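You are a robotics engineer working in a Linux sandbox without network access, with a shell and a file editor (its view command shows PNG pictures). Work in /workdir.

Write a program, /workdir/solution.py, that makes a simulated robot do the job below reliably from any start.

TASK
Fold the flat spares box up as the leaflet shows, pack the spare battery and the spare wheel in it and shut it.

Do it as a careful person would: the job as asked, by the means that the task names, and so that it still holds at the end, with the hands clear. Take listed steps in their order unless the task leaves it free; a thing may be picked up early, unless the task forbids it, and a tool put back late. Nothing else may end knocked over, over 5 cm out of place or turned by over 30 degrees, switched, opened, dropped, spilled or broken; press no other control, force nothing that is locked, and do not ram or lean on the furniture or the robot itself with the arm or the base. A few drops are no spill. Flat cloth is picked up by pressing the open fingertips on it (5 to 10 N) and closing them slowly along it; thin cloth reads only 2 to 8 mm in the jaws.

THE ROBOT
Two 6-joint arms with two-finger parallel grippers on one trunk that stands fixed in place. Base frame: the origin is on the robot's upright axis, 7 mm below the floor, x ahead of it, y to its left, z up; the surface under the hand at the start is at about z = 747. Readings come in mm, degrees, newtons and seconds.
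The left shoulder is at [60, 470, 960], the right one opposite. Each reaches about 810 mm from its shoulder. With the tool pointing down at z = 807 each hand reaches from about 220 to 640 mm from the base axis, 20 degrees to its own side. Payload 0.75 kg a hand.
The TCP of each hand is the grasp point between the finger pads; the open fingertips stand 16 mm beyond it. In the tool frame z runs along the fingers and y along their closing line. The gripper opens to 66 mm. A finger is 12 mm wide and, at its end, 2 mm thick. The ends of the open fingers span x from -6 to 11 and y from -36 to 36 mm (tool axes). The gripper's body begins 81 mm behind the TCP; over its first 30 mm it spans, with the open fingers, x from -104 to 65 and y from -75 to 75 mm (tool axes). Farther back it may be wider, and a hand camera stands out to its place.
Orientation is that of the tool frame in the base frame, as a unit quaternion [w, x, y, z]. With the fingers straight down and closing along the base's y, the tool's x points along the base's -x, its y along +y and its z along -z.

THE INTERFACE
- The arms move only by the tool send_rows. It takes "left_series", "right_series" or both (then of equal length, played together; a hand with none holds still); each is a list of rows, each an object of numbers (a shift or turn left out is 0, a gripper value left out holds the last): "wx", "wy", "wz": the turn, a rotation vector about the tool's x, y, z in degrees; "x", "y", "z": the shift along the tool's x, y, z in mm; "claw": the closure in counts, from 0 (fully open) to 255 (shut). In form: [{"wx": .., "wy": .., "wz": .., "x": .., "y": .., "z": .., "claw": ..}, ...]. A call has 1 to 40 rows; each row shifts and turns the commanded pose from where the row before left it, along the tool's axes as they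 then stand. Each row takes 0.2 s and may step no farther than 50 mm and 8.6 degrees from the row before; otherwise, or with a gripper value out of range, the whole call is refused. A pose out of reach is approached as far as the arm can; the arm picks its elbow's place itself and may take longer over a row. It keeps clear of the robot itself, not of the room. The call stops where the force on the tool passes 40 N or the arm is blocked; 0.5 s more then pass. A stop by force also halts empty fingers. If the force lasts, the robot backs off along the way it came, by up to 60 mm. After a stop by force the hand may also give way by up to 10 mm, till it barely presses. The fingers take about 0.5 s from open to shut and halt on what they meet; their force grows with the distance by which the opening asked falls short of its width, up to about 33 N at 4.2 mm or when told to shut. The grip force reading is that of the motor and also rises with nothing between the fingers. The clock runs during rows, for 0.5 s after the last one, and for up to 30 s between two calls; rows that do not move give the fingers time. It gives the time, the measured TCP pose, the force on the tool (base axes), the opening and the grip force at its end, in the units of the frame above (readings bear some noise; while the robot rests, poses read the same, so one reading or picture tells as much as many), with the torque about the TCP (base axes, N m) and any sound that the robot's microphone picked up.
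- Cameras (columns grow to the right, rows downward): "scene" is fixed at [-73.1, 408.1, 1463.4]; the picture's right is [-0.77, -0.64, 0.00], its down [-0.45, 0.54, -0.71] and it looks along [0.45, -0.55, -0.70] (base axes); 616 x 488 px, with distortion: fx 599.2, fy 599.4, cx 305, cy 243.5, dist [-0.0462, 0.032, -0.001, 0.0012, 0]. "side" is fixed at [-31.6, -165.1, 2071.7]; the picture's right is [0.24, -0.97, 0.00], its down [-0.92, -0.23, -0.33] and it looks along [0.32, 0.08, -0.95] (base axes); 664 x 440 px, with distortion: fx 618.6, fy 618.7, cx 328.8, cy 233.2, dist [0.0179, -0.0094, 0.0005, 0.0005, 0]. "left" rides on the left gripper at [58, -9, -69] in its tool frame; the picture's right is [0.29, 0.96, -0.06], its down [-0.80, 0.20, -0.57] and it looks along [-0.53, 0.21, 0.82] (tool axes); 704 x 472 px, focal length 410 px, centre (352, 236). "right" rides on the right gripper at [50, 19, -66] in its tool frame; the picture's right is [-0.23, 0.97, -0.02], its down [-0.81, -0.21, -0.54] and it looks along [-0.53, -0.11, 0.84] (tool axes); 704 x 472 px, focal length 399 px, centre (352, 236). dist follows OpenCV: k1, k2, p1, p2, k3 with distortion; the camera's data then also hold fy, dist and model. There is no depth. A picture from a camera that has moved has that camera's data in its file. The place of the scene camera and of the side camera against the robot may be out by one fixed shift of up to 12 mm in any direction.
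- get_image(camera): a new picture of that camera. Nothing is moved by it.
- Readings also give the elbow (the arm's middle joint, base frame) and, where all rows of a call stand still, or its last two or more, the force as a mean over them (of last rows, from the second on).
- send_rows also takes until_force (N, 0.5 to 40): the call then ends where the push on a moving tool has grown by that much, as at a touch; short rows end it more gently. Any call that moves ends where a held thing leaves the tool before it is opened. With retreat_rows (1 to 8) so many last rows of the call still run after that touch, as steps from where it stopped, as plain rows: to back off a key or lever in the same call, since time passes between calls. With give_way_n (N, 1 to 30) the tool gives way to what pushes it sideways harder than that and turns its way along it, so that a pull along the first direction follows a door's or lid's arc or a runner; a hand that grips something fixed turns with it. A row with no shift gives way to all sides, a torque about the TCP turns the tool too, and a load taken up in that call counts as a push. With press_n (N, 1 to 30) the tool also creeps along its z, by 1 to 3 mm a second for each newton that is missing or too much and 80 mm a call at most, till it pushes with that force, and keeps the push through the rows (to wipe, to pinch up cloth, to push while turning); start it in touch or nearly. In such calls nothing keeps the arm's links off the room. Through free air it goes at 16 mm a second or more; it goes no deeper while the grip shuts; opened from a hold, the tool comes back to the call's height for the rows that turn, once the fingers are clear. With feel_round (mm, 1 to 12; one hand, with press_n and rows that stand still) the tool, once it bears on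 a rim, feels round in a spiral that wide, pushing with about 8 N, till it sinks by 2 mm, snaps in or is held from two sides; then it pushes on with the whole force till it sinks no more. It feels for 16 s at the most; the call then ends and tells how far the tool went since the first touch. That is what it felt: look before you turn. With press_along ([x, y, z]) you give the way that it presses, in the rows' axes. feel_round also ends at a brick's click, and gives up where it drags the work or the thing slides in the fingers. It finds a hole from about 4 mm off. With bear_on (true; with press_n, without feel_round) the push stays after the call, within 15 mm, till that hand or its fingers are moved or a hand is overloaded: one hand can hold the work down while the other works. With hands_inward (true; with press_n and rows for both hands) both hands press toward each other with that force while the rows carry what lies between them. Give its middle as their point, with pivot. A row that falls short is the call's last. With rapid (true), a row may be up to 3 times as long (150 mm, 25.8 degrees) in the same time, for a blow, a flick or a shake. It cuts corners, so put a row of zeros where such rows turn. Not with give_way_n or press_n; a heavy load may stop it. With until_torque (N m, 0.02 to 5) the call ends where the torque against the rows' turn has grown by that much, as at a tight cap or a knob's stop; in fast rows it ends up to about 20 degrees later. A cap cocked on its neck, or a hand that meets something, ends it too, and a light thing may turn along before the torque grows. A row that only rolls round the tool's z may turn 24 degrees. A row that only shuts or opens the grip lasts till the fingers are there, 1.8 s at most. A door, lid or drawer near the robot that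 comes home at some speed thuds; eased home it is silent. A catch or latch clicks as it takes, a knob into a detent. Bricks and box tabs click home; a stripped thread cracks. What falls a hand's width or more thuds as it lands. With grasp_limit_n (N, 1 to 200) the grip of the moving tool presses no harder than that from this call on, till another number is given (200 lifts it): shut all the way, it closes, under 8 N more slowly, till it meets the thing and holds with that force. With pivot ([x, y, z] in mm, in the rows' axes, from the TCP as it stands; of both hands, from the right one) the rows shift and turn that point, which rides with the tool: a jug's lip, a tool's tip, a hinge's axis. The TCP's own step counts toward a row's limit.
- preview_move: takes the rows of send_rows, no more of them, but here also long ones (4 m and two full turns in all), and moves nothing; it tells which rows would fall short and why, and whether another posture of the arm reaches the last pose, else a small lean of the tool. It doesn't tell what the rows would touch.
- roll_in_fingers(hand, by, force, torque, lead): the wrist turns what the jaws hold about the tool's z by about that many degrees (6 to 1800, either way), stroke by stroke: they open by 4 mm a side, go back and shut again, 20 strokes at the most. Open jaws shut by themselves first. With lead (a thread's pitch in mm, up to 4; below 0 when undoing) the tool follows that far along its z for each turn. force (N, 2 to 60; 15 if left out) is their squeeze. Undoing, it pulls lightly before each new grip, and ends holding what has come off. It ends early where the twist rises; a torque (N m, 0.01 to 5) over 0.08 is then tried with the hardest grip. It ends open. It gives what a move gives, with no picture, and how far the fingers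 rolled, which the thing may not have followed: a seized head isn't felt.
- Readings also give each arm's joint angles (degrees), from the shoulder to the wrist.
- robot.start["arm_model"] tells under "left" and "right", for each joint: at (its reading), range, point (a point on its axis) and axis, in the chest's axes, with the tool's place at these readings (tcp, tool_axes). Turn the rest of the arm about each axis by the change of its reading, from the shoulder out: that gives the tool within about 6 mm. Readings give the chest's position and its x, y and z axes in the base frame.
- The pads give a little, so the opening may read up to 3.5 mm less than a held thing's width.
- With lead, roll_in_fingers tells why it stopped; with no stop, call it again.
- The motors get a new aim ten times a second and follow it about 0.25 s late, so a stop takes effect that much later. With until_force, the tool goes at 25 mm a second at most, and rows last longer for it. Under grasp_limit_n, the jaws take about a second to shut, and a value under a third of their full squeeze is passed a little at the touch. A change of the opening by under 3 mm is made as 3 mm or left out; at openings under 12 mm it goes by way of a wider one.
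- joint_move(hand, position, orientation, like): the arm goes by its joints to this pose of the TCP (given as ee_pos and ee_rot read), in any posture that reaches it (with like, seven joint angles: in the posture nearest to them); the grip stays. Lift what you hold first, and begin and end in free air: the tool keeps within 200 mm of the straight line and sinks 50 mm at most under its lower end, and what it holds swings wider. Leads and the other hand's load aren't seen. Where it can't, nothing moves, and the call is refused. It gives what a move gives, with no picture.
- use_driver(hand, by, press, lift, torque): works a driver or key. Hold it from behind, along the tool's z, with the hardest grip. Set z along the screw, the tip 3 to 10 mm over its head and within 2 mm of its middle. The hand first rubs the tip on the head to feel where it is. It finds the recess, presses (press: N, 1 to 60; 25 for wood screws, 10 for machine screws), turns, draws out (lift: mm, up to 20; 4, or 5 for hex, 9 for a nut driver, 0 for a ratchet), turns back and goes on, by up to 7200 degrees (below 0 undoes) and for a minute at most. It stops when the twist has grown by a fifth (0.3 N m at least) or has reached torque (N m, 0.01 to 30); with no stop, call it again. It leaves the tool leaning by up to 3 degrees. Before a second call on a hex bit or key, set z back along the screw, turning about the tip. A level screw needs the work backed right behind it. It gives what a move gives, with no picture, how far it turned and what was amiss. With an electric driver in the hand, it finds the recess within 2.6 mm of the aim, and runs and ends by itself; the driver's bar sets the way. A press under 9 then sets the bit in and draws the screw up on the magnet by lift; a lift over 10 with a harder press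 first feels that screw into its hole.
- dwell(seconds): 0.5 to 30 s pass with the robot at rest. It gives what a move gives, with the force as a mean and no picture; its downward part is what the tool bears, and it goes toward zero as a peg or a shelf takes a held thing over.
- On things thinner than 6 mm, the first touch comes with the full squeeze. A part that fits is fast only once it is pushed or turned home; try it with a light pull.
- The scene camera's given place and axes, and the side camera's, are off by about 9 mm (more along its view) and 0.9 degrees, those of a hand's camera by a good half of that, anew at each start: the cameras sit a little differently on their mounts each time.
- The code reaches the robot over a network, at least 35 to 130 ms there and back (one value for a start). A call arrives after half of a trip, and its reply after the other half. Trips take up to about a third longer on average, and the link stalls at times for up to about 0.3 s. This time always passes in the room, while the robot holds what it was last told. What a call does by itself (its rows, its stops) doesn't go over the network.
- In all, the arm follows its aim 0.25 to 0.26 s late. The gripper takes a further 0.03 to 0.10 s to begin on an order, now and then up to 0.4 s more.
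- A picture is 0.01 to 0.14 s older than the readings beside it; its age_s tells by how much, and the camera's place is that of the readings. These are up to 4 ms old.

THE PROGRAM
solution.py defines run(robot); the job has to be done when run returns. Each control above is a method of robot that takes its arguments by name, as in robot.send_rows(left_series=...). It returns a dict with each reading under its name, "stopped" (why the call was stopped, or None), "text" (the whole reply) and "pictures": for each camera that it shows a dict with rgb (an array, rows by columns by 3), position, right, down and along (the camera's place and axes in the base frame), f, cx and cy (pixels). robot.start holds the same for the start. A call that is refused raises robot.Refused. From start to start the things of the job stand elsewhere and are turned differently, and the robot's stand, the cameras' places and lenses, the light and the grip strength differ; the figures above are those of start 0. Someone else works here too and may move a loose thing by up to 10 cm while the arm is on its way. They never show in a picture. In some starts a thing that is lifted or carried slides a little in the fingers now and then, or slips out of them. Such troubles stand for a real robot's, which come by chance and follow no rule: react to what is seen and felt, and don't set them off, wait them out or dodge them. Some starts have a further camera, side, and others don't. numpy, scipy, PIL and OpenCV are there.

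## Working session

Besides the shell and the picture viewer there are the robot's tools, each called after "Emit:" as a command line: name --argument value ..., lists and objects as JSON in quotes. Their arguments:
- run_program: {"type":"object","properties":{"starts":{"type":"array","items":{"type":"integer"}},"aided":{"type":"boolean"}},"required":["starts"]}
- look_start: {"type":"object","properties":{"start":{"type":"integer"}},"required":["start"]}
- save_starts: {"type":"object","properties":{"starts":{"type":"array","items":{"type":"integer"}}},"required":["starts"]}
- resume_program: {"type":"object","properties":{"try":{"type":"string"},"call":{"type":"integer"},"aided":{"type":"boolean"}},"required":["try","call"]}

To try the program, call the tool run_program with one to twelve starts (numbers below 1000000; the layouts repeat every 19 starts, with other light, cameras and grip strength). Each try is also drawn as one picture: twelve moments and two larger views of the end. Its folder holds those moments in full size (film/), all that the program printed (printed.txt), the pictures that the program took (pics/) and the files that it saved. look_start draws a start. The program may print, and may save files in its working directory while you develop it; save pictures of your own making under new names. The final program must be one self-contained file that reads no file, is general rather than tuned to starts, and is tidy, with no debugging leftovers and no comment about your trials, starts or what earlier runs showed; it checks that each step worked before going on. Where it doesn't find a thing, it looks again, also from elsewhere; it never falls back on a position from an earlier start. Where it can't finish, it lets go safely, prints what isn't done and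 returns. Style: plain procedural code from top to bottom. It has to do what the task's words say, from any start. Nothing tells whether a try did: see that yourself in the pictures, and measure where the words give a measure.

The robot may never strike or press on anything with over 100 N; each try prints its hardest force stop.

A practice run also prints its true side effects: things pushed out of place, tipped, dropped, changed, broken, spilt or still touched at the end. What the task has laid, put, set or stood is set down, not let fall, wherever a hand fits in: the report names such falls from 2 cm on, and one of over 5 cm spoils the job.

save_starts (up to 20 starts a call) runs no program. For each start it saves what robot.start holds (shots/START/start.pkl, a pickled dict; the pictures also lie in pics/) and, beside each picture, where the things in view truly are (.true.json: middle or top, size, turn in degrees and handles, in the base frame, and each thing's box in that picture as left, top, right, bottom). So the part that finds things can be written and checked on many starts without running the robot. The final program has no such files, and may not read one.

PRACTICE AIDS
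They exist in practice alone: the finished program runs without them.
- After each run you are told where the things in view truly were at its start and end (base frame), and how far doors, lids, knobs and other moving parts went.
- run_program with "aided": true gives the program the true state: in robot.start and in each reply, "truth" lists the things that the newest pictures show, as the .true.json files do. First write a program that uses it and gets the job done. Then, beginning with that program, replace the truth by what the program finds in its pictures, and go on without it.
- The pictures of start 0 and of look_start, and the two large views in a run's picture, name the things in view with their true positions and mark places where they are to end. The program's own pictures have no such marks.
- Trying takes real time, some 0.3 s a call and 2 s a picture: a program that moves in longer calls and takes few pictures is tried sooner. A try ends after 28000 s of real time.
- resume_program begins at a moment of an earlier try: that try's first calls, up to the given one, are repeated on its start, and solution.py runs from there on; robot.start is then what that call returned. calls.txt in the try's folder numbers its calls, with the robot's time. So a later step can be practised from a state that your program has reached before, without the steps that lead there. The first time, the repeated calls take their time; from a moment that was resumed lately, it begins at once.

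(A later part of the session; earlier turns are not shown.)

```bash
cd /workdir && ls && ls runs | tail -5 && cat build.py && cat src/kin.py && cat src/model.py
```

```text
build.py
cams0.pkl
cams1.pkl
fit0.py
fit1.py
fit2.py
fit3.py
fit4.py
fit5.py
fit6.py
geo0.py
mont.py
mv.py
pics
plat.py
runs
shots
solution.py
src
start0
summ.py
top.py
truthgeo.pkl
019_start10
020_start10
021_start10
022_start10
023_start10
import sys,base64,zlib,pickle,os
# build.py expfile [markfile]
parts=['kin','model','motion','vision']+[p for p in('work',) if os.path.exists(f'src/{p}.py')]+['dev','cal',sys.argv[1]]
s=''.join(open(f'src/{p}.py').read() for p in parts)
r=None
if len(sys.argv)>2:
    b=open(sys.argv[2],'rb').read(); r=base64.b64encode(zlib.compress(b)).decode(); print('resume at call',pickle.loads(b)[0])
open('solution.py','w').write(s+f'\nRESUME={r!r}\nFROM={(sys.argv[2].split("mark_")[1][:-4] if r else None)!r}\n')
import numpy as np
import cv2
from scipy.spatial.transform import Rotation

HANDS = ("left", "right")
MIRROR = {"left": -1.0, "right": 1.0}
SHOULDER = {"left": np.array([60.0, 470.0, 960.0]), "right": np.array([60.0, -470.0, 960.0])}
UPPER_ARM = np.array([59.55, 0.0, 300.0])
FOREARM = 300.0
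WRIST_TO_TCP = 199.8
JOINT_LOW = np.array([-175.0, -30.0, 27.0, -175.0, -105.0, -175.0])
JOINT_HIGH = np.array([175.0, 70.0, 178.0, 175.0, 126.0, 175.0])
EX, EY, EZ = np.eye(3)
DOWN = np.diag([-1.0, 1.0, -1.0])


def vec(*values):
    return np.array(values, float)


def unit(v):
    return v / np.linalg.norm(v)


def turn(rotvec):
    """Rotation matrix of a rotation vector in degrees."""
    return cv2.Rodrigues(np.radians(np.asarray(rotvec, float)))[0]


def turn_vector(R):
    return Rotation.from_matrix(R).as_rotvec(degrees=True)


def rx(a):
    return turn(EX * a)


def ry(a):
    return turn(EY * a)


def rz(a):
    return turn(EZ * a)


def pose(R=np.eye(3), p=(0.0, 0.0, 0.0)):
    T = np.eye(4)
    T[:3, :3] = R
    T[:3, 3] = p
    return T


def inv(T):
    return pose(T[:3, :3].T, -T[:3, :3].T @ T[:3, 3])


def apply(T, points):
    return np.asarray(points, float) @ T[:3, :3].T + T[:3, 3]


def about(point, rotvec):
    """The motion that turns about an axis through a point."""
    R = turn(rotvec)
    return pose(R, point - R @ point)


def arm_chain(hand, q):
    """Tool pose, joint axes and points on them for six joint angles."""
    s = MIRROR[hand]
    R1 = rz(s * q[0])
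    elbow = SHOULDER[hand] + R1 @ ry(q[1]) @ UPPER_ARM
    R3 = R1 @ ry(q[1] + q[2])
    wrist = elbow + FOREARM * R3[:, 2]
    R5 = R3 @ rz(s * q[3]) @ ry(q[4])
    R6 = R5 @ rz(s * q[5])
    axes = np.array([s * EZ, R1[:, 1], R1[:, 1], s * R3[:, 2], R5[:, 1], s * R5[:, 2]])
    points = np.array([SHOULDER[hand], SHOULDER[hand], elbow, wrist, wrist, wrist])
    return pose(R6, wrist + WRIST_TO_TCP * R6[:, 2]), axes, points


def joints_for(hand, T):
    """Elbow-up joint angles for a tool pose, or None if it is too far."""
    s = MIRROR[hand]
    w = T[:3, 3] - WRIST_TO_TCP * T[:3, 2] - SHOULDER[hand]
    reach, upper = np.linalg.norm(w), np.linalg.norm(UPPER_ARM)
    if reach >= upper + FOREARM:
        return None
    azimuth = np.degrees(np.arctan2(w[1], w[0]))
    slope = np.degrees(np.arctan2(np.hypot(w[0], w[1]), w[2]))
    a = np.degrees(np.arccos((upper ** 2 + reach ** 2 - FOREARM ** 2) / (2 * upper * reach)))
    b = np.degrees(np.arccos((FOREARM ** 2 + reach ** 2 - upper ** 2) / (2 * FOREARM * reach)))
    shoulder = slope - a - np.degrees(np.arctan2(UPPER_ARM[0], UPPER_ARM[2]))
    W = (rz(azimuth) @ ry(slope + b)).T @ T[:3, :3]
    roll, bend, spin = np.degrees([np.arctan2(W[1, 2], W[0, 2]), np.arccos(np.clip(W[2, 2], -1, 1)),
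                                   np.arctan2(W[2, 1], -W[2, 0])])
    return vec(s * azimuth, shoulder, slope + b - shoulder, s * roll, bend, s * spin)


def reachable(hand, T, margin=3.0):
    q = joints_for(hand, T)
    return q is not None and bool(np.all(q > JOINT_LOW + margin) and np.all(q < JOINT_HIGH - margin))


def read_pose(reply, hand):
    w, x, y, z = reply[hand + "_ee_rot"]
    return pose(Rotation.from_quat([x, y, z, w]).as_matrix(), reply[hand + "_ee_pos"])


# ---------------------------------------------------------------- the box and the fingers
# Box frame: origin under the middle of the floor panel, y toward the front wall, z up.

CARD = 3.0


def both_sides(half):
    return half + [(-x, y) for x, y in reversed(half)]


def make_panels():
    """name -> (parent, point on the crease, way that the flat panel points, outline)."""
    panels = {
        "floor": (None, (0, 0), EY, both_sides([(91.5, 96.6), (91.5, -96.6)])),
        "front": ("floor", (0, 96.6), EY, both_sides([(93, 144.6), (93, 101), (91.3, 96.6)])),
        "rim": ("front", (0, 144.6), EY, both_sides([(88.7, 151.3), (88.7, 144.6)])),
        "inner": ("rim", (0, 151.3), EY, both_sides(
            [(32.8, 197.4), (34.8, 200.4), (65.9, 200.4), (67.9, 197.4), (85.8, 197.4), (88.7, 151.3)])),
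        "back": ("floor", (0, -96.6), -EY, both_sides([(91.5, -96.6), (91.5, -144.8)])),
        "lid": ("back", (0, -144.8), -EY, both_sides([(87.3, -144.8), (87.3, -328)])),
        "flap": ("lid", (0, -328), -EY, both_sides([(82.3, -328), (70.4, -367.4)])),
    }
    for side, s in (("near", -1), ("far", 1)):
        for name, parent, (x, y), out, outline in (
                ("side", "floor", (91.5, 0), s * EX, [(91.5, 93), (139.5, 93), (139.5, -93), (91.5, -93)]),
                ("front ear", side + " side", (116, 93), EY,
                 [(94.7, 93), (94.7, 153), (127.6, 153), (137.6, 133), (137.6, 93)]),
                ("back ear", side + " side", (116, -93), -EY,
                 [(137.6, -93), (137.6, -128.3), (127.6, -148.6), (94.7, -148.6), (94.7, -93)]),
                ("wing", "lid", (87.3, -236), s * EX,
                 [(87.3, -150.3), (94.4, -152), (102.2, -157), (109.6, -164.7), (118, -177.1), (126.9, -194.6),
                  (126.9, -305.6), (87.3, -321.2)])):
            panels[side + " " + name] = (parent, (s * x, y), out, [(s * u, v) for u, v in outline][::s])
    return {name: (parent, vec(*point, CARD / 2), out, np.array(outline, float))
            for name, (parent, point, out, outline) in panels.items()}


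PANELS = make_panels()
CREASES = list(PANELS)[1:]
SLOTS = [np.array([(s * 32.1, 87.8), (s * 68.6, 87.8), (s * 68.6, 92.3), (s * 32.1, 92.3)][::s]) for s in (1, -1)]


def inside(outline, points):
    a, b = outline, np.roll(outline, -1, 0)
    x, y = points[:, :1], points[:, 1:2]
    crossing = a[:, 0] + (y - a[:, 1]) * (b[:, 0] - a[:, 0]) / (b[:, 1] - a[:, 1] + 1e-9)
    return (((a[:, 1] > y) != (b[:, 1] > y)) & (x < crossing)).sum(1) % 2 == 1


def make_edge_points():
    """Points along all outlines: panel number, place, outward normal, and whether the card is cut there."""
    rows = []
    for number, outline in [*enumerate(p[3] for p in PANELS.values()), (0, SLOTS[0]), (0, SLOTS[1])]:
        for a, b in zip(outline, np.roll(outline, -1, 0)):
            count = int(np.linalg.norm(b - a) / 4)
            along = unit(b - a)
            rows += [(number, *(a + (b - a) * (k + 0.5) / count), 0, -along[1], along[0], 0) for k in range(count)]
    rows = np.array(rows)
    beyond = rows[:, 1:3] + 0.8 * rows[:, 4:6]
    joined = np.any([inside(p[3], beyond) & (rows[:, 0] != k) for k, p in enumerate(PANELS.values())], axis=0)
    return rows[:, 0].astype(int), rows[:, 1:4], rows[:, 4:7], ~joined


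EDGE_PANEL, EDGE_POINT, EDGE_NORMAL, EDGE_CUT = make_edge_points()

TIP = vec(3.4, 0.0, 16.2)
FINGER = np.array([(-1.6, 0, 16.2), (8.4, 0, 16.2), (-1.6, 1.5, 16.2), (8.4, 1.5, 16.2),
                   (-16.6, 4.2, -25), (15.3, 4.2, -25), (-16.6, 20.1, -25), (16.4, 20.1, -25)])
OPEN = 66.0


def panel_poses(box, angles):
    """For each panel, the map from its place in the flat blank to the room."""
    poses = {"floor": box}
    for name, angle in zip(CREASES, angles):
        parent, point, out, _ = PANELS[name]
        poses[name] = poses[parent] @ about(point, vec(out[1], -out[0], 0) * angle)
    return poses


# ---------------------------------------------------------------- what is known
# One Gaussian estimate holds the box, its creases, and the errors of the joints and the cameras.

def make_layout():
    spreads = {"box": [100, 100, 12, 30], "tilt": [0.01] * 3, "shake": [0.1] * 3 + [0.4] * 3}
    spreads.update({name: [0.01] for name in CREASES})
    for hand in HANDS:
        spreads[hand + " joints"] = [1.0, 0.6, 0.6, 2.5, 1.5, 3.0]
        spreads[hand] = [0.5] * 3 + [6.0] * 3
    for camera in ("scene", "side"):
        spreads[camera] = [1.0] * 3 + [12.0] * 3
    ends = np.cumsum([len(s) for s in spreads.values()])
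    places = {name: np.arange(end - len(s), end) for (name, s), end in zip(spreads.items(), ends)}
    return places, np.concatenate(list(spreads.values()))


AT, SPREAD = make_layout()
AT_CREASES = np.concatenate([AT[name] for name in CREASES])
state = {}


def box_pose(x=None):
    x = state["x"] if x is None else x
    px, py, pz, yaw = x[AT["box"]]
    roll, pitch, lift = x[AT["tilt"]]
    return pose(rz(yaw) @ turn((roll, pitch, 0)), (px, py, pz + lift))


def panels_now(x=None):
    x = state["x"] if x is None else x
    return panel_poses(box_pose(x), x[AT_CREASES])


def angle(name):
    return float(state["x"][AT[name][0]])


def table_z():
    return state["x"][AT["box"][2]]


def loosen(name, spread):
    """Note that a part of the estimate may have changed by about so much."""
    state["P"][AT[name], AT[name]] += np.square(spread)


def expect(name, value, spread):
    state["x"][AT[name]] = value
    loosen(name, spread)


def true_tool(hand, read, joints, x):
    """Where the tool is, given where it is read."""
    return arm_chain(hand, joints + x[AT[hand + " joints"]])[0] @ inv(arm_chain(hand, joints)[0]) @ read


def read_joints(hand):
    return np.delete(state["reply"][hand + "_joint angles"], 2)


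def tool_now(hand):
    return true_tool(hand, read_pose(state["reply"], hand), read_joints(hand), state["x"])


def gap_now(hand):
    return state["reply"][hand + "_finger_gap"]
```

```bash
cd /workdir && cat src/motion.py && cat src/dev.py && cat src/cal.py && cat src/exp9.py
```

```text
# ---------------------------------------------------------------- moving
# The joints stick and sag, so each aim is set beyond the wanted angle by the joint's dead band.

GIVE = vec(0.35, 0.22, 0.25, 0.5, 0.45, 0.5)


def gravity_load(hand, q):
    T, axes, points = arm_chain(hand, q)
    masses = ((1, 0.3 * points[1] + 0.7 * points[2]), (2, 0.45 * points[2] + 0.55 * points[3]),
              (5, apply(T, (-8, 0, -110))))
    return sum(0.00785 * (np.cross(p - points, -EZ) * axes).sum(1) * (np.arange(6) <= link) for link, p in masses)


def between(T0, T1, t, point=TIP):
    """The pose a part t of the way, with a point of the tool going straight."""
    R = T0[:3, :3] @ turn(turn_vector(T0[:3, :3].T @ T1[:3, :3]) * t)
    return pose(R, apply(T0, point) * (1 - t) + apply(T1, point) * t - R @ point)


def line(T0, T1, step):
    swing = np.linalg.norm(turn_vector(T0[:3, :3].T @ T1[:3, :3]))
    length = np.linalg.norm(apply(T1, TIP) - apply(T0, TIP))
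    count = int(max(1, np.ceil(length / step), np.ceil(swing / min(6.0, step * 0.7))))
    return [between(T0, T1, (k + 1) / count) for k in range(count)]


def aim_for(hand, q, push):
    arm = state[hand]
    T, axes, points = arm_chain(hand, q)
    load = gravity_load(hand, q)
    give = GIVE * (np.cross(apply(T, TIP) - points, push) * axes).sum(1) / 1000
    band = vec(0.14, 0.42, 0.28, 0.08, 0.16, 0.16) + vec(0, 0.09, 0.04, 0, 0, 0) * np.abs(load)
    band[:3] += arm["trim"][:3]
    return arm_chain(hand, q - state["x"][AT[hand + " joints"]] - (0.15 + arm["trim"][3]) * load + band * arm["way"] + give)[0]


def aims_for(hand, path, pushes, from_reading):
    """The poses to command so that the tool truly follows the path."""
    arm = state[hand]
    at = joints_for(hand, tool_now(hand) if from_reading else arm["want"])
    aims = []
    for T, push in zip(path, pushes):
        q = joints_for(hand, T)
        if q is None or at is None:
            raise RuntimeError("the %s hand cannot reach its work" % hand)
        moves = np.abs(q - at) > 0.04
        arm["way"] = np.where(moves, np.sign(q - at), arm["way"])
        at = np.where(moves, q, at)
        aims.append(aim_for(hand, q, push))
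    return aims


def rows_to(hand, aim, gap):
    arm = state[hand]
    step = inv(arm["aim"]) @ aim
    count = int(max(np.linalg.norm(step[:3, 3]) / 48, np.linalg.norm(turn_vector(step[:3, :3])) / 8.4)) + 1
    rows, start = [], arm["aim"]
    for k in range(count):
        T = between(start, aim, (k + 1) / count, np.zeros(3))
        step = inv(arm["aim"]) @ T
        values = [*step[:3, 3], *turn_vector(step[:3, :3]), np.clip(255 * (1 - gap / OPEN), 0, 255)]
        rows.append(dict(zip(("x", "y", "z", "wx", "wy", "wz", "claw"), map(float, values))))
        arm["aim"] = T
    return rows


def follow(hand, path, gap=None, push=(0, 0, 0), from_reading=False, **options):
    """Move a hand through true poses, one to a row. gap is one opening or one for each pose."""
    arm = state[hand]
    gaps = np.broadcast_to(arm["gap"] if gap is None else gap, len(path))
    aims = aims_for(hand, path, np.broadcast_to(push, (len(path), 3)), from_reading)
    rows = [row for aim, g in zip(aims, gaps) for row in rows_to(hand, aim, g)]
    arm["want"], arm["gap"] = path[-1], float(gaps[-1])
    for k in range(0, len(rows), 40):
        state["reply"] = state["robot"].send_rows(**{hand + "_series": rows[k:k + 40]}, **options)
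        if state["reply"]["stopped"] or "out of reach" in state["reply"]["text"]:
            print("STOPPED", state["reply"]["stopped"])
            for each in HANDS if state["reply"]["stopped"] else [hand]:
                state[each].update(aim=read_pose(state["reply"], each), want=tool_now(each))
                state[each]["doubt"] += np.diag([8.0] * 3 + [1.0] * 3 + [0.0] * 4) ** 2
            return False
    return True


def move(hand, *poses, step=30.0, gap=None, **options):
    path = [state[hand]["want"]]
    for T in poses:
        path += line(path[-1], T, step)
    return follow(hand, path[1:], gap, **options)


def miss(hand):
    return apply(tool_now(hand), TIP) - apply(state[hand]["want"], TIP)


def learn(hand):
    """From where the hand came to rest in free air, correct what is known of its command, dead bands and sag."""
    arm, T = state[hand], tool_now(hand)
    q = joints_for(hand, arm["want"])
    _, axes, points = arm_chain(hand, q)
    J = np.vstack([np.radians(np.cross(axes, T[:3, 3] - points)).T, axes.T])
    error = np.r_[T[:3, 3] - arm["want"][:3, 3], turn_vector(T[:3, :3] @ arm["want"][:3, :3].T)]
    H = np.c_[np.eye(6), -(J * arm["way"])[:, :3], J @ gravity_load(hand, q)]
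    P = arm["doubt"] + np.diag([0.5] * 3 + [0.05] * 3 + [0.005, 0.02, 0.01, 0.002]) ** 2
    gain = P @ H.T @ np.linalg.inv(H @ P @ H.T + np.diag([0.7] * 3 + [0.2] * 3) ** 2)
    change = gain @ error
    arm["doubt"] = P - gain @ H @ P
    arm["aim"] = pose(turn(change[3:6]) @ arm["aim"][:3, :3], arm["aim"][:3, 3] + change[:3])
    arm["trim"] = np.clip(arm["trim"] + change[6:], [-0.1, -0.4, -0.3, -0.06], [0.15, 0.4, 0.3, 0.06])


def settle(hand, tolerance=1.0):
    """In free air, bring the hand closer to where it is wanted."""
    for _ in range(4):
        learn(hand)
        if np.abs(miss(hand)).max() < tolerance:
            break
        follow(hand, [state[hand]["want"]] * 2, from_reading=True)


def tool_at(point, R, tool_point=TIP):
    return pose(R, point - R @ tool_point)


def rest_pose(hand):
    return pose(DOWN, (340, -MIRROR[hand] * 420, 1040))


def begin(robot):
    start = robot.start
    state.update(robot=robot, reply=start, x=np.zeros(len(SPREAD)), P=np.diag(SPREAD ** 2),
                 fixed=[name for name in ("scene", "side") if name in start["pictures"]])
    state["x"][AT["box"][2]] = 742.0
    for hand in HANDS:
        T = read_pose(start, hand)
        state[hand] = dict(aim=pose(DOWN, T[:3, 3] + 6.5 * EZ), want=T, way=np.zeros(6), trim=np.zeros(4), gap=OPEN,
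                           doubt=np.diag([2.0] * 3 + [0.2] * 3 + [0.03, 0.15, 0.08, 0.02]) ** 2,
                           mount=inv(T) @ given_camera(start["pictures"][hand]))


# ---- development harness
import pickle, base64, traceback, zlib
np.set_printoptions(suppress=True, linewidth=200, precision=1)
LOG = []; MOVES = []
class Spy:
    def __init__(s, robot, n=0):
        s.r, s.n, s.start, s.Refused, s.truth = robot, n, robot.start, robot.Refused, {t['name']: t for t in robot.start.get('truth', [])}
    def __getattr__(s, name):
        def call(**a):
            s.n += 1
            r = getattr(s.r, name)(**a)
            if 'truth' in r: s.truth = {t['name']: t for t in r['truth']}
            if name == 'get_image':
                LOG.append(dict(n=s.n, name=a['camera'], pic=r['pictures'][a['camera']], truth=s.truth, state=snapshot()))
            if name == 'send_rows':
                MOVES.extend((h, state[h]['aim'], state[h]['want'], read_pose(r, h), np.delete(r[h + '_joint angles'], 2), r[h + '_force'], r[h + '_torque'], s.n) for h in HANDS if h + '_series' in a and len(a[h + '_series']) < 40)
            for l in r['text'].split('\n'):
                if name != 'get_image' and not l.startswith(('left_', 'right_', 'left joints', 'right joints', 'chest', 'time_s', 'truth', 'stops so far')) and name != 'preview_move': print('   #%d' % s.n, l[:200])
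            return r
        return call
def snapshot():
    return pickle.dumps({k: v for k, v in state.items() if k != 'robot' and k != 'reply'} | {'reply': {k: v for k, v in state['reply'].items() if k not in ('pictures', 'truth')}})
def mark(name):
    print('MARK', name, state['robot'].n, 't', state['reply']['time_s'])
    open('mark_%s.pkl' % name, 'wb').write(pickle.dumps((state['robot'].n, snapshot())))
TRUE = {'front wall': 'front', 'wall top': 'rim', 'inner wall': 'inner', 'back wall': 'back', 'lid': 'lid', 'lid flap': 'flap'}
for a_, b_ in (('right', 'near'), ('left', 'far')):
    TRUE.update({a_ + ' side': b_ + ' side', a_ + ' front ear': b_ + ' front ear', a_ + ' back ear': b_ + ' back ear', a_ + ' lid wing': b_ + ' wing'})
def truth_text(T):
    b = T.get('flat spares box', {})
    return 'box %s %s tilt %s ' % (b.get('centre'), (b.get('yaw', 0)) % 360 - 180, b.get('tilt')) + ', '.join('%s %.1f' % (TRUE[k[16:]], t['now']) for k, t in T.items() if k[16:] in TRUE and abs(t['now']) > 1.2)
def peek(label='', hand=None, cam=None):
    if cam: state['robot'].get_image(camera=cam)
    print('  T#%d' % state['robot'].n, label, truth_text(state['robot'].truth), *(('| miss', miss(hand), 'F', state['reply'][hand + '_force'], 'gap', gap_now(hand), state['reply'][hand + '_grasp_force']) if hand else ()))
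def run(robot):
    import sys, io
    out = sys.stdout; sys.stdout = open('out.txt', 'w')
    try:
        if RESUME:
            n, s = pickle.loads(zlib.decompress(base64.b64decode(RESUME)))
            state.update(pickle.loads(s)); state['robot'] = Spy(robot, n)
        else:
            begin(Spy(robot))
        main()
    except Exception:
        traceback.print_exc(file=sys.stdout)
    sys.stdout.close(); sys.stdout = out
    pickle.dump(LOG, open('log.pkl', 'wb')); pickle.dump(MOVES, open('moves.pkl', 'wb'))
def true_box():
    T = state['robot'].truth
    P, Q = [(0, 0)], [T['flat spares box']['centre'][:2]] if 'flat spares box' in T else []
    if not Q: P = []
    for k, n in (('right side', 'near side'), ('left side', 'far side'), ('front wall', 'front'), ('back wall', 'back')):
        if 'flat spares box ' + k in T: P.append(PANELS[n][1][:2]); Q.append(T['flat spares box ' + k]['pivot'][:2])
    P, Q = np.array(P, float), np.array(Q, float)
    p, q = (P - P.mean(0)) @ (1, 1j), (Q - Q.mean(0)) @ (1, 1j)
    yaw = np.degrees(np.angle((q * p.conj()).sum()))
    return vec(*(Q.mean(0) - rz(yaw)[:2, :2] @ P.mean(0)), 0, yaw)
def sync():
    state['x'][AT['box']] = true_box() + state['bias']
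def true_angle(name):
    for k, t in state['robot'].truth.items():
        if TRUE.get(k[16:]) == name: return t['now']

def view_pose(hand, target, R, distance):
    mount = state[hand]["mount"]
    return pose(R, target - R @ (mount[:3, 3] + unit(mount[:3, 2] - 0.15 * mount[:3, 1]) * distance))
def calibrate():
    S = state['robot'].start
    views = [prepare(n, S['pictures'][n]) for n in state['fixed']]
    print('blank', find_blank(views), state['x'][AT['box']])
    for h in HANDS: print('fingers', fit_fingers(prepare(h, S['pictures'][h])), state['x'][AT[h]])
    for v in views: fit_flat(v, 30, 4.5)
    for h, o in (('right', 'left'), ('left', 'right')):
        move(o, rest_pose(o)); settle(o)
        s = MIRROR[h]
        for k, (lean, pitch, yaw, dist) in enumerate(((15, 20, 0, 330), (25, 0, 80, 300), (35, 10, 0, 240), (20, -25, -150, 280), (0, 0, -80, 300))):
            target = apply(box_pose(), (0, -20 if h == 'right' else 90, 0))
            T = view_pose(h, target, rx(s * lean) @ ry(pitch) @ rz(-s * yaw) @ DOWN, dist)
            while not reachable(h, T, 5): T[:3, 3] -= 10 * s * EY
            move(h, T); m = miss(h); settle(h); print('miss', m, miss(h), state[h]['trim'].round(2).tolist())
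            v = take(h); fit_fingers(v); fit_flat(v, 45 if k < 2 else 15, 7.5 if k < 2 else 3)
        print(h, state['x'][AT[h + ' joints']].round(2).tolist(), state['x'][AT[h]].round(2).tolist())
    move('left', rest_pose('left'))
    for n in state['fixed']: fit_flat(take(n), 3, 0)
    move('right', tool_at(apply(box_pose(), (-100, -30, 120)), rz(90) @ DOWN))
    mark('cal')
def crease_frame(name, along=0.0):
    parent, point, out, _ = PANELS[name]
    v = np.cross(EZ, -out)
    return panels_now()[parent] @ pose(np.c_[-out, v, EZ], point + v * along)
def pinch_pose(C, a, z, tilt, gap, lean, flip):
    R = ry(tilt) @ rx(lean) @ rz(90 * flip) @ DOWN
    return C @ tool_at(vec(a, 0, z), R, TIP - EY * flip * gap / 2 + EX * 5 * np.clip(-R[2, 0] * 20, -1, 1))
def main():
    h = 'right'; name = 'near side'; C = crease_frame(name, -20); flip = 1; N = -EZ * 17
    state['robot'].get_image(camera='scene'); state['bias'] = state['x'][AT['box']] - true_box()
    def P(a, z, t, g): return pinch_pose(C, a, z, t, g, 0, flip)
    def show(l):
        T = inv(C) @ tool_now(h); g = gap_now(h)
        print('#%d' % state['robot'].n, l, true_angle(name), 'A', apply(T, TIP - EY * flip * g / 2), 'B', apply(T, TIP + EY * flip * g / 2), 'gap', g, state['reply'][h + '_grasp_force'], state['reply'][h + '_force'], true_box())
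    def sweep(a, t0, t1, g0, g1, gap=None, n=None, **o):
        n = n or int(max(abs(t1 - t0) / 5, abs(g1 - g0) / 3.1, 1))
        ts, gs = np.linspace(t0, t1, n + 1)[1:], np.linspace(g0, g1, n + 1)[1:]
        return follow(h, [P(a, 1.5, t, g) for t, g in zip(ts, gs)], gs if gap is None else gap, N, **o)
    move(h, P(12, 8, -2.2, 66)); settle(h, .6)
    move(h, P(12, 1.5, -2.2, 66), step=3); sweep(12, -2.2, -2.2, 66, 66); show('down')
    def chord(a, t): t = np.radians(t); return a * np.cos(t) + np.sqrt(48 ** 2 - (a * np.sin(t)) ** 2) - 1.5
    for k in range(3):
        sweep(12, -2.2, -2.2, 66, 56, 52, grasp_limit_n=14); show('shut')
        t0 = -2.2
        for t in (8, 14, 18, 22, 26, 35, 45):
            sweep(12, t0, t, chord(12, t0) - 3, chord(12, t) - 3, chord(12, t) - 7); show('tilt %d' % t); t0 = t
            if state['reply'][h + '_grasp_force'] < 6: break
        else: break
        sweep(12, t, t, gap_now(h), 66); show('open'); sweep(12, t, -2.2, 66, 66); show('again')
    else: return
    sweep(12, 45, 25, 54, 57, 0); show('25')
    sweep(12, 25, 20, 57, 66); show('open')
    sweep(12, 20, 2, 66, 66); show('back'); mark('one')
    sweep(12, 2, 2, 66, 52, grasp_limit_n=12); show('shut')
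    for t, g in ((15, 49), (30, 45), (45, 41)):
        sweep(12, t - 15, t, gap_now(h), gap_now(h) - 3, 0); show('tilt %d' % t)
    sweep(12, 45, 20, gap_now(h), 66); sweep(12, 20, 0, 66, 66); show('open'); mark('two')
    sweep(12, 0, 0, 66, 44, grasp_limit_n=16); show('shut')
    for t in (10, 20, 30, 40, 50):
        g = gap_now(h); sweep(12, t - 10, t, g, max(g - 8, 5)); show('tilt %d' % t)
    sweep(12, 50, 0, gap_now(h), 50); show('open'); mark('three')
```

```bash
cd /workdir && cat src/vision.py
```

```text
# ---------------------------------------------------------------- seeing

def given_camera(picture):
    u, _, v = np.linalg.svd(np.array([picture["right"], picture["down"], picture["along"]], float).T)
    return pose(u @ v, picture["position"])


def camera_mount(view, x):
    error = x[AT[view["name"]]]
    return pose(turn(error[:3]), error[3:]) @ view["mount"]


def camera_pose(view, x):
    name, shake = view["name"], x[AT["shake"]]
    if name not in HANDS:
        error = x[AT[name]]
        return view["given"] @ pose(turn(error[:3]), error[3:])
    tool = true_tool(name, view["given"] @ inv(view["mount"]), view["joints"], x)
    return tool @ pose(turn(shake[:3]), shake[3:]) @ camera_mount(view, x)


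def project(view, camera, points):
    p = (points - camera[:3, 3]) @ camera[:3, :3]
    depth = np.maximum(p[..., 2], 1.0)
    u, v = p[..., 0] / depth, p[..., 1] / depth
    if "dist" in view:
        k1, k2, p1, p2, k3 = view["dist"]
        r2 = np.minimum(u * u + v * v, 1.0)
        radial = 1 + r2 * (k1 + r2 * (k2 + r2 * k3))
        u, v = (u * radial + 2 * p1 * u * v + p2 * (r2 + 2 * u * u),
                v * radial + p1 * (r2 + 2 * v * v) + 2 * p2 * u * v)
    return np.stack([u * view["f"] + view["cx"] - 0.5, v * view.get("fy", view["f"]) + view["cy"] - 0.5], -1)


def sample(image, pixels):
    """The image at pixels given as a grid; 0 outside the picture."""
    return cv2.remap(image, np.clip(pixels, -9, 9999).astype(np.float32), None, cv2.INTER_LINEAR)


def finger_corners(gap, side, length=1.0):
    corners = np.vstack([FINGER[:4], FINGER[:4] + (FINGER[4:] - FINGER[:4]) * length])
    return (corners + EY * gap / 2) * (1, side, 1)


def table_grid(step):
    return np.stack(np.meshgrid(np.arange(40, 800, step), np.arange(-800, 600, step), [table_z()],
                                indexing="ij"), -1)[:, :, 0]


def prepare(name, picture):
    """A picture with its colours set against the table's white and a mask of what the fingers leave free."""
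    view = dict(picture, name=name, given=given_camera(picture))
    rgb = cv2.GaussianBlur(picture["rgb"].astype(np.float32), (0, 0), 0.7)
    free = np.zeros(rgb.shape[:2], np.uint8)
    free[4:-4, 4:-4] = 1
    if name in HANDS:
        view.update(mount=state[name]["mount"], joints=read_joints(name), gap=gap_now(name))
        for side in (-1, 1):
            outline = project(view, camera_mount(view, state["x"]), finger_corners(view["gap"], side, 1.9))
            cv2.fillConvexPoly(free, cv2.convexHull(outline.astype(np.int32)), 0)
        free = cv2.erode(free, np.ones((9, 9)))
    view["free"] = free.astype(np.float32)
    pixels = project(view, camera_pose(view, state["x"]), table_grid(6))
    colours = sample(rgb, pixels)[sample(view["free"], pixels) > 0.99]
    if len(colours) < 50:
        colours = rgb[free > 0]
    light = colours[colours.sum(1) > 0.5 * np.percentile(colours.sum(1), 90)]
    white = np.median(light[light[:, 2] >= np.percentile(light[:, 2], 93)], axis=0)
    view["colour"] = rgb / np.maximum(white, 1)
    red, green, blue = np.moveaxis(view["colour"], 2, 0)
    view["yellow"] = (red + green) / 2 - blue
    view["light"] = view["colour"].max(2)
    tan = view["yellow"] / (view["light"] + 0.05)
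    lit = (view["light"] > 0.3) * view["free"]
    view["card"] = np.clip((tan - 0.17) / 0.07, -1, 1) * lit * (green > 0.55 * red)
    return view


def take(name):
    return prepare(name, state["robot"].get_image(camera=name)["pictures"][name])


def strongest_step(image, pixels, normals, reach):
    """Along each normal, where the image falls most steeply, and by how much."""
    offsets = np.arange(-reach - 1, reach + 1.1, 0.5)
    profile = sample(image, pixels[:, None] + normals[:, None] * offsets[:, None])
    fall = profile[:, :-2] - profile[:, 2:]
    best = fall.argmax(1)
    k, rows = np.clip(best, 1, fall.shape[1] - 2), np.arange(len(fall))
    a, b, c = fall[rows, k - 1], fall[rows, k], fall[rows, k + 1]
    shift = offsets[k + 1] + 0.25 * np.clip((c - a) / (2 * b - a - c + 1e-6), -1, 1)
    return pixels + normals * shift[:, None], b * (best == k)


def improve(x, residuals, places, scale, noise):
    """A robust Gauss-Newton step on the residuals and the present estimate; gives the new mean and covariance."""
    r = residuals(x)
    J = np.zeros((len(r), len(x)))
    for k in places:
        nudged = x.copy()
        nudged[k] += 0.02
        J[:, k] = (residuals(nudged) - r) / 0.02
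    known = np.linalg.inv(state["P"])
    step = np.zeros(len(x))
    for _ in range(6):
        weights = 1 / (1 + ((r + J @ step) / scale) ** 2) / noise ** 2
        H = known + J.T @ (J * weights[:, None])
        step = -np.linalg.solve(H, known @ (x - state["x"]) + J.T @ (weights * r))
    return x + step, np.linalg.inv(H)


def fit_fingers(view):
    """Find how the hand camera sits from the outline of the fingertips."""
    x, places = state["x"].copy(), AT[view["name"]]
    dark = -np.log(view["light"] + 0.3)
    points, ahead = [], []
    for side in (-1, 1):
        corners = finger_corners(view["gap"], side)
        outline = project(view, camera_mount(view, x), corners).astype(np.float32)
        hull = cv2.convexHull(outline, returnPoints=False).ravel()
        for a, b in zip(hull, np.roll(hull, -1)):
            count = 0 if min(a, b) > 3 else int(min(20, np.linalg.norm(outline[a] - outline[b]) / 4))
            points += [corners[a] + (corners[b] - corners[a]) * (k + 0.5) / count for k in range(count)]
            ahead += [unit(corners[b] - corners[a])] * count
    points, ahead = np.array(points), np.array(ahead)
    mount = camera_mount(view, x)
    along = project(view, mount, points + ahead) - project(view, mount, points)
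    normals = along[:, ::-1] * (1, -1) / np.linalg.norm(along, axis=1)[:, None]
    spread = min(4.0, np.sqrt(np.diag(state["P"])[places[3:]]).max())
    shifts = np.stack(np.meshgrid(*[np.linspace(-3.5, 3.5, 21) * spread] * 3), -1).reshape(-1, 3)
    pixels = project(view, mount, points - shifts[:, None])
    limit = np.array(dark.shape[::-1]) - 1
    contrast = sample(dark, np.clip(pixels - 5 * normals, 0, limit)) - sample(dark, np.clip(pixels + 5 * normals, 0, limit))
    x[places[3:]] += shifts[np.minimum(contrast, 0.3).sum(1).argmax()]
    for reach in (10, 6, 3, 3):
        found, strength = strongest_step(dark, project(view, camera_mount(view, x), points), normals, reach)
        good = (strength > 0.04) & np.all((found > 3) & (found < limit - 3), axis=1)

        def residuals(y):
            return ((project(view, camera_mount(view, y), points) - found) * normals).sum(1)[good]

        x, P = improve(x, residuals, places, reach / 4, 2.0)
    quality = np.sum(np.abs(residuals(x)) < 1.2) / len(points)
    if quality > 0.6:
        state.update(x=x, P=P)
    return quality


def edge_points(x, chosen, heights):
    T = np.array(list(panels_now(x).values()))[EDGE_PANEL[chosen]]
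    points = np.einsum("nij,nj->ni", T[:, :3, :3], EDGE_POINT[chosen] + np.outer(heights, EZ)) + T[:, :3, 3]
    return points, np.einsum("nij,nj->ni", T[:, :3, :3], EDGE_NORMAL[chosen]), T[:, :3, 2]


def picture_normals(view, camera, points, outward, up):
    pixels = project(view, camera, points)
    along = project(view, camera, points + np.cross(outward, up)) - pixels
    normals = along[:, ::-1] * (1, -1) / (np.linalg.norm(along, axis=1)[:, None] + 1e-9)
    side = ((project(view, camera, points + outward) - pixels) * normals).sum(1)
    return pixels, normals * np.sign(side)[:, None]


def find_blank(views):
    """Search the whole table for the outline of the flat blank; gives how well it matches."""
    step = 5
    grid = table_grid(step)
    seen = sum(sample(v["card"], project(v, camera_pose(v, state["x"]), grid)) for v in views)
    seen = cv2.copyMakeBorder(np.clip(seen, -1, 1), 85, 85, 85, 85, cv2.BORDER_CONSTANT)
    best = (-np.inf,)
    for yaw in range(-180, 180, 3):
        shape = np.zeros((171, 171), np.float32)
        for _, _, _, outline in PANELS.values():
            corners = outline @ rz(yaw)[:2, :2].T / step + 85
            cv2.fillPoly(shape, [np.round(corners[:, ::-1]).astype(np.int32)], 1)
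        match = cv2.matchTemplate(seen, 2 * shape - cv2.dilate(shape, np.ones((11, 11))), cv2.TM_CCORR)
        cell = np.unravel_index(match.argmax(), match.shape)
        best = max(best, (match.max() / shape.sum(), *grid[cell], yaw))
    expect("box", best[1:], [30, 30, 0, 8])
    return best[0]


def fit_flat(view, shift, swing):
    x = state["x"].copy()
    camera = camera_pose(view, x)
    chosen = np.flatnonzero(EDGE_CUT)
    heights = np.full(len(chosen), CARD)
    points, outward, up = edge_points(x, chosen[::2], heights[::2])
    shifts = np.stack(np.meshgrid(*[np.arange(-shift, shift + 1, 3.0)] * 2, [0.0]), -1).reshape(-1, 1, 3)
    best = (-np.inf,)
    for yaw in np.arange(-swing, swing + 0.1, 1.5):
        T = about(box_pose(x)[:3, 3], EZ * yaw)
        on, off = (sample(view["card"], project(view, camera, apply(T, points + d * outward) + shifts)) for d in (-5, 5))
        score = np.minimum(on, -off).clip(0).sum(1) + np.minimum(on, 0).sum(1)
        best = max(best, (score.max(), *shifts[score.argmax(), 0], yaw))
    x[AT["box"]] += best[1:]
    name = view["name"]
    places = np.concatenate([AT[n] for n in ["box", name] + ([name + " joints", "shake"] if name in HANDS else [])])
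    for reach in (12, 8, 5, 3, 2) if name in HANDS else (5, 3, 2):
        pixels, normals = picture_normals(view, camera_pose(view, x), *edge_points(x, chosen, heights))
        found, strength = strongest_step(view["yellow"], pixels, normals, reach)
        shown = sample(view["free"], pixels[None])[0] > 0.99
        good = shown & (strength > 0.03)

        def residuals(y):
            pixels = project(view, camera_pose(view, y), edge_points(y, chosen[good], heights[good])[0])
            return ((pixels - found[good]) * normals[good]).sum(1)

        x, P = improve(x, residuals, places, reach / 4, 1.0)
    hits = np.sum(np.abs(residuals(x)) < 0.8)
    print("fit", name, hits, shown.sum(), np.round(best[1:], 1), x[AT["box"]].round(1), x[AT["shake"]].round(2))
    if hits > max(40, 0.3 * shown.sum()):
        shake = AT["shake"]
        x[shake], P[shake], P[:, shake] = 0, 0, 0
        P[shake, shake] = SPREAD[shake] ** 2
        state.update(x=x, P=P)
        return True
    return False
```

```bash
cd /workdir && cat runs/023_start10/out.txt | cut -c1-220; ls runs/023_start10 runs/023_start10/film; cat start0/pics/000_scene.json | head -40
```

```text
#52 down 0.0 A [11.2  0.9  1.7] B [-54.8   0.8  -1. ] gap 66.0 0.1 [0.6, 0.1, 19.1] [ 389.6 -187.2    0.    -0.9]
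#53 shut 0.5 A [9.  0.6 1.6] B [-48.7   0.   -0.5] gap 57.8 12.9 [-7.5, -4.0, 18.5] [ 387.8 -187.     0.    -0.6]
#54 tilt 8 12.8 A [9.3 0.6 1.8] B [-47.6   0.    9.5] gap 57.4 10.6 [-8.6, -6.5, 21.4] [ 387.8 -187.     0.    -0.6]
#55 tilt 14 19.9 A [9.1 0.9 1.9] B [-46.1   0.2  15.3] gap 56.8 10.3 [-9.2, -6.3, 21.2] [ 387.8 -187.     0.    -0.6]
#56 tilt 18 25.0 A [8.9 1.  2.3] B [-44.7   0.4  19.5] gap 56.3 9.6 [-10.7, -7.1, 23.1] [ 387.8 -187.     0.    -0.6]
#57 tilt 22 30.0 A [9.2 0.8 2. ] B [-42.6   0.3  22.9] gap 55.9 8.8 [-11.0, -7.6, 23.9] [ 387.8 -187.     0.    -0.6]
#58 tilt 26 34.2 A [7.8 0.8 2.3] B [-40.7   0.3  26.2] gap 54.1 8.3 [-11.5, -7.7, 24.4] [ 388.  -187.     0.    -0.6]
#59 tilt 35 44.5 A [7.9 1.2 2.7] B [-35.5   0.7  32.9] gap 52.9 6.7 [-11.2, -6.6, 24.8] [ 388.2 -187.     0.    -0.6]
#60 tilt 45 17.4 A [5.9 0.6 2.9] B [-24.8   0.7  33.6] gap 43.4 0.1 [-8.3, -5.5, 21.8] [ 390.4 -187.4    0.    -0.9]
#61 open 17.4 A [8.1 1.5 3. ] B [-37.    1.6  47.5] gap 63.4 0.0 [7.2, 4.9, 7.2] [ 392.6 -186.6    0.    -0.9]
#62 again 17.4 A [ 7.9 -0.3  1.7] B [-57.9  -0.4  -0.6] gap 65.8 0.0 [5.0, 9.7, 3.6] [ 393.  -187.8    0.    -0.6]
#63 shut 17.4 A [ 3.6 -1.3  1.5] B [-47.8  -1.5  -0.1] gap 51.5 0.1 [-9.3, -5.9, 21.5] [ 390.8 -188.2    0.    -0.6]
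#64 tilt 8 17.4 A [ 3.8 -1.1  1.7] B [-46.5  -1.4   8.9] gap 50.8 0.2 [-9.3, -6.8, 20.0] [ 390.8 -188.2    0.    -0.6]
#65 open 17.4 A [ 7.7 -0.4  1.7] B [-57.1  -0.3  10.9] gap 65.4 0.1 [4.2, 5.9, 7.5] [ 394.4 -188.2    0.    -0.8]
#66 again 17.4 A [ 7.7 -0.4  1.6] B [-57.8  -0.2  -0.7] gap 65.6 0.0 [2.2, 5.5, 10.4] [ 394.4 -188.2    0.    -0.8]
#67 shut 17.4 A [ 4.6 -0.7  1.6] B [-46.6  -0.9  -0. ] gap 51.2 0.0 [-9.8, -7.6, 24.8] [ 392.2 -187.8    0.    -0.6]
#68 tilt 8 17.4 A [ 4.9 -0.9  1.6] B [-45.2  -1.1   8.7] gap 50.6 0.0 [-9.6, -7.9, 21.6] [ 392.2 -187.8    0.    -0.6]
#69 open 17.4 A [ 8.2 -0.3  1.7] B [-56.2  -0.2  10.8] gap 65.0 0.1 [4.9, 6.6, 8.0] [ 395.4 -187.8    0.    -0.8]
#70 again 17.4 A [ 8.  -0.3  1.6] B [-57.4  -0.4  -0.4] gap 65.4 0.0 [2.2, 7.0, 8.1] [ 395.4 -187.8    0.    -0.8]
runs/023_start10:
calls.txt
film
film.png
log.pkl
moves.pkl
out.txt
pics
printed.txt
solution.py

runs/023_start10/film:
00_72s.png
01_76s.png
02_76s.png
03_82s.png
04_88s.png
05_88s.png
06_93s.png
07_93s.png
08_100s.png
09_106s.png
10_106s.png
11_107s.png
{"position": [-73.1, 408.1, 1463.4], "right": [-0.7717, -0.636, 0.0], "down": [-0.4484, 0.544, -0.7093], "along": [0.4511, -0.5473, -0.7049], "f": 599.2, "cx": 305.0, "cy": 243.5, "fy": 599.4, "dist": [-0.0462, 0.032, -0.001, 0.0012, 0], "model": "radial", "age_s": 0.101}
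```

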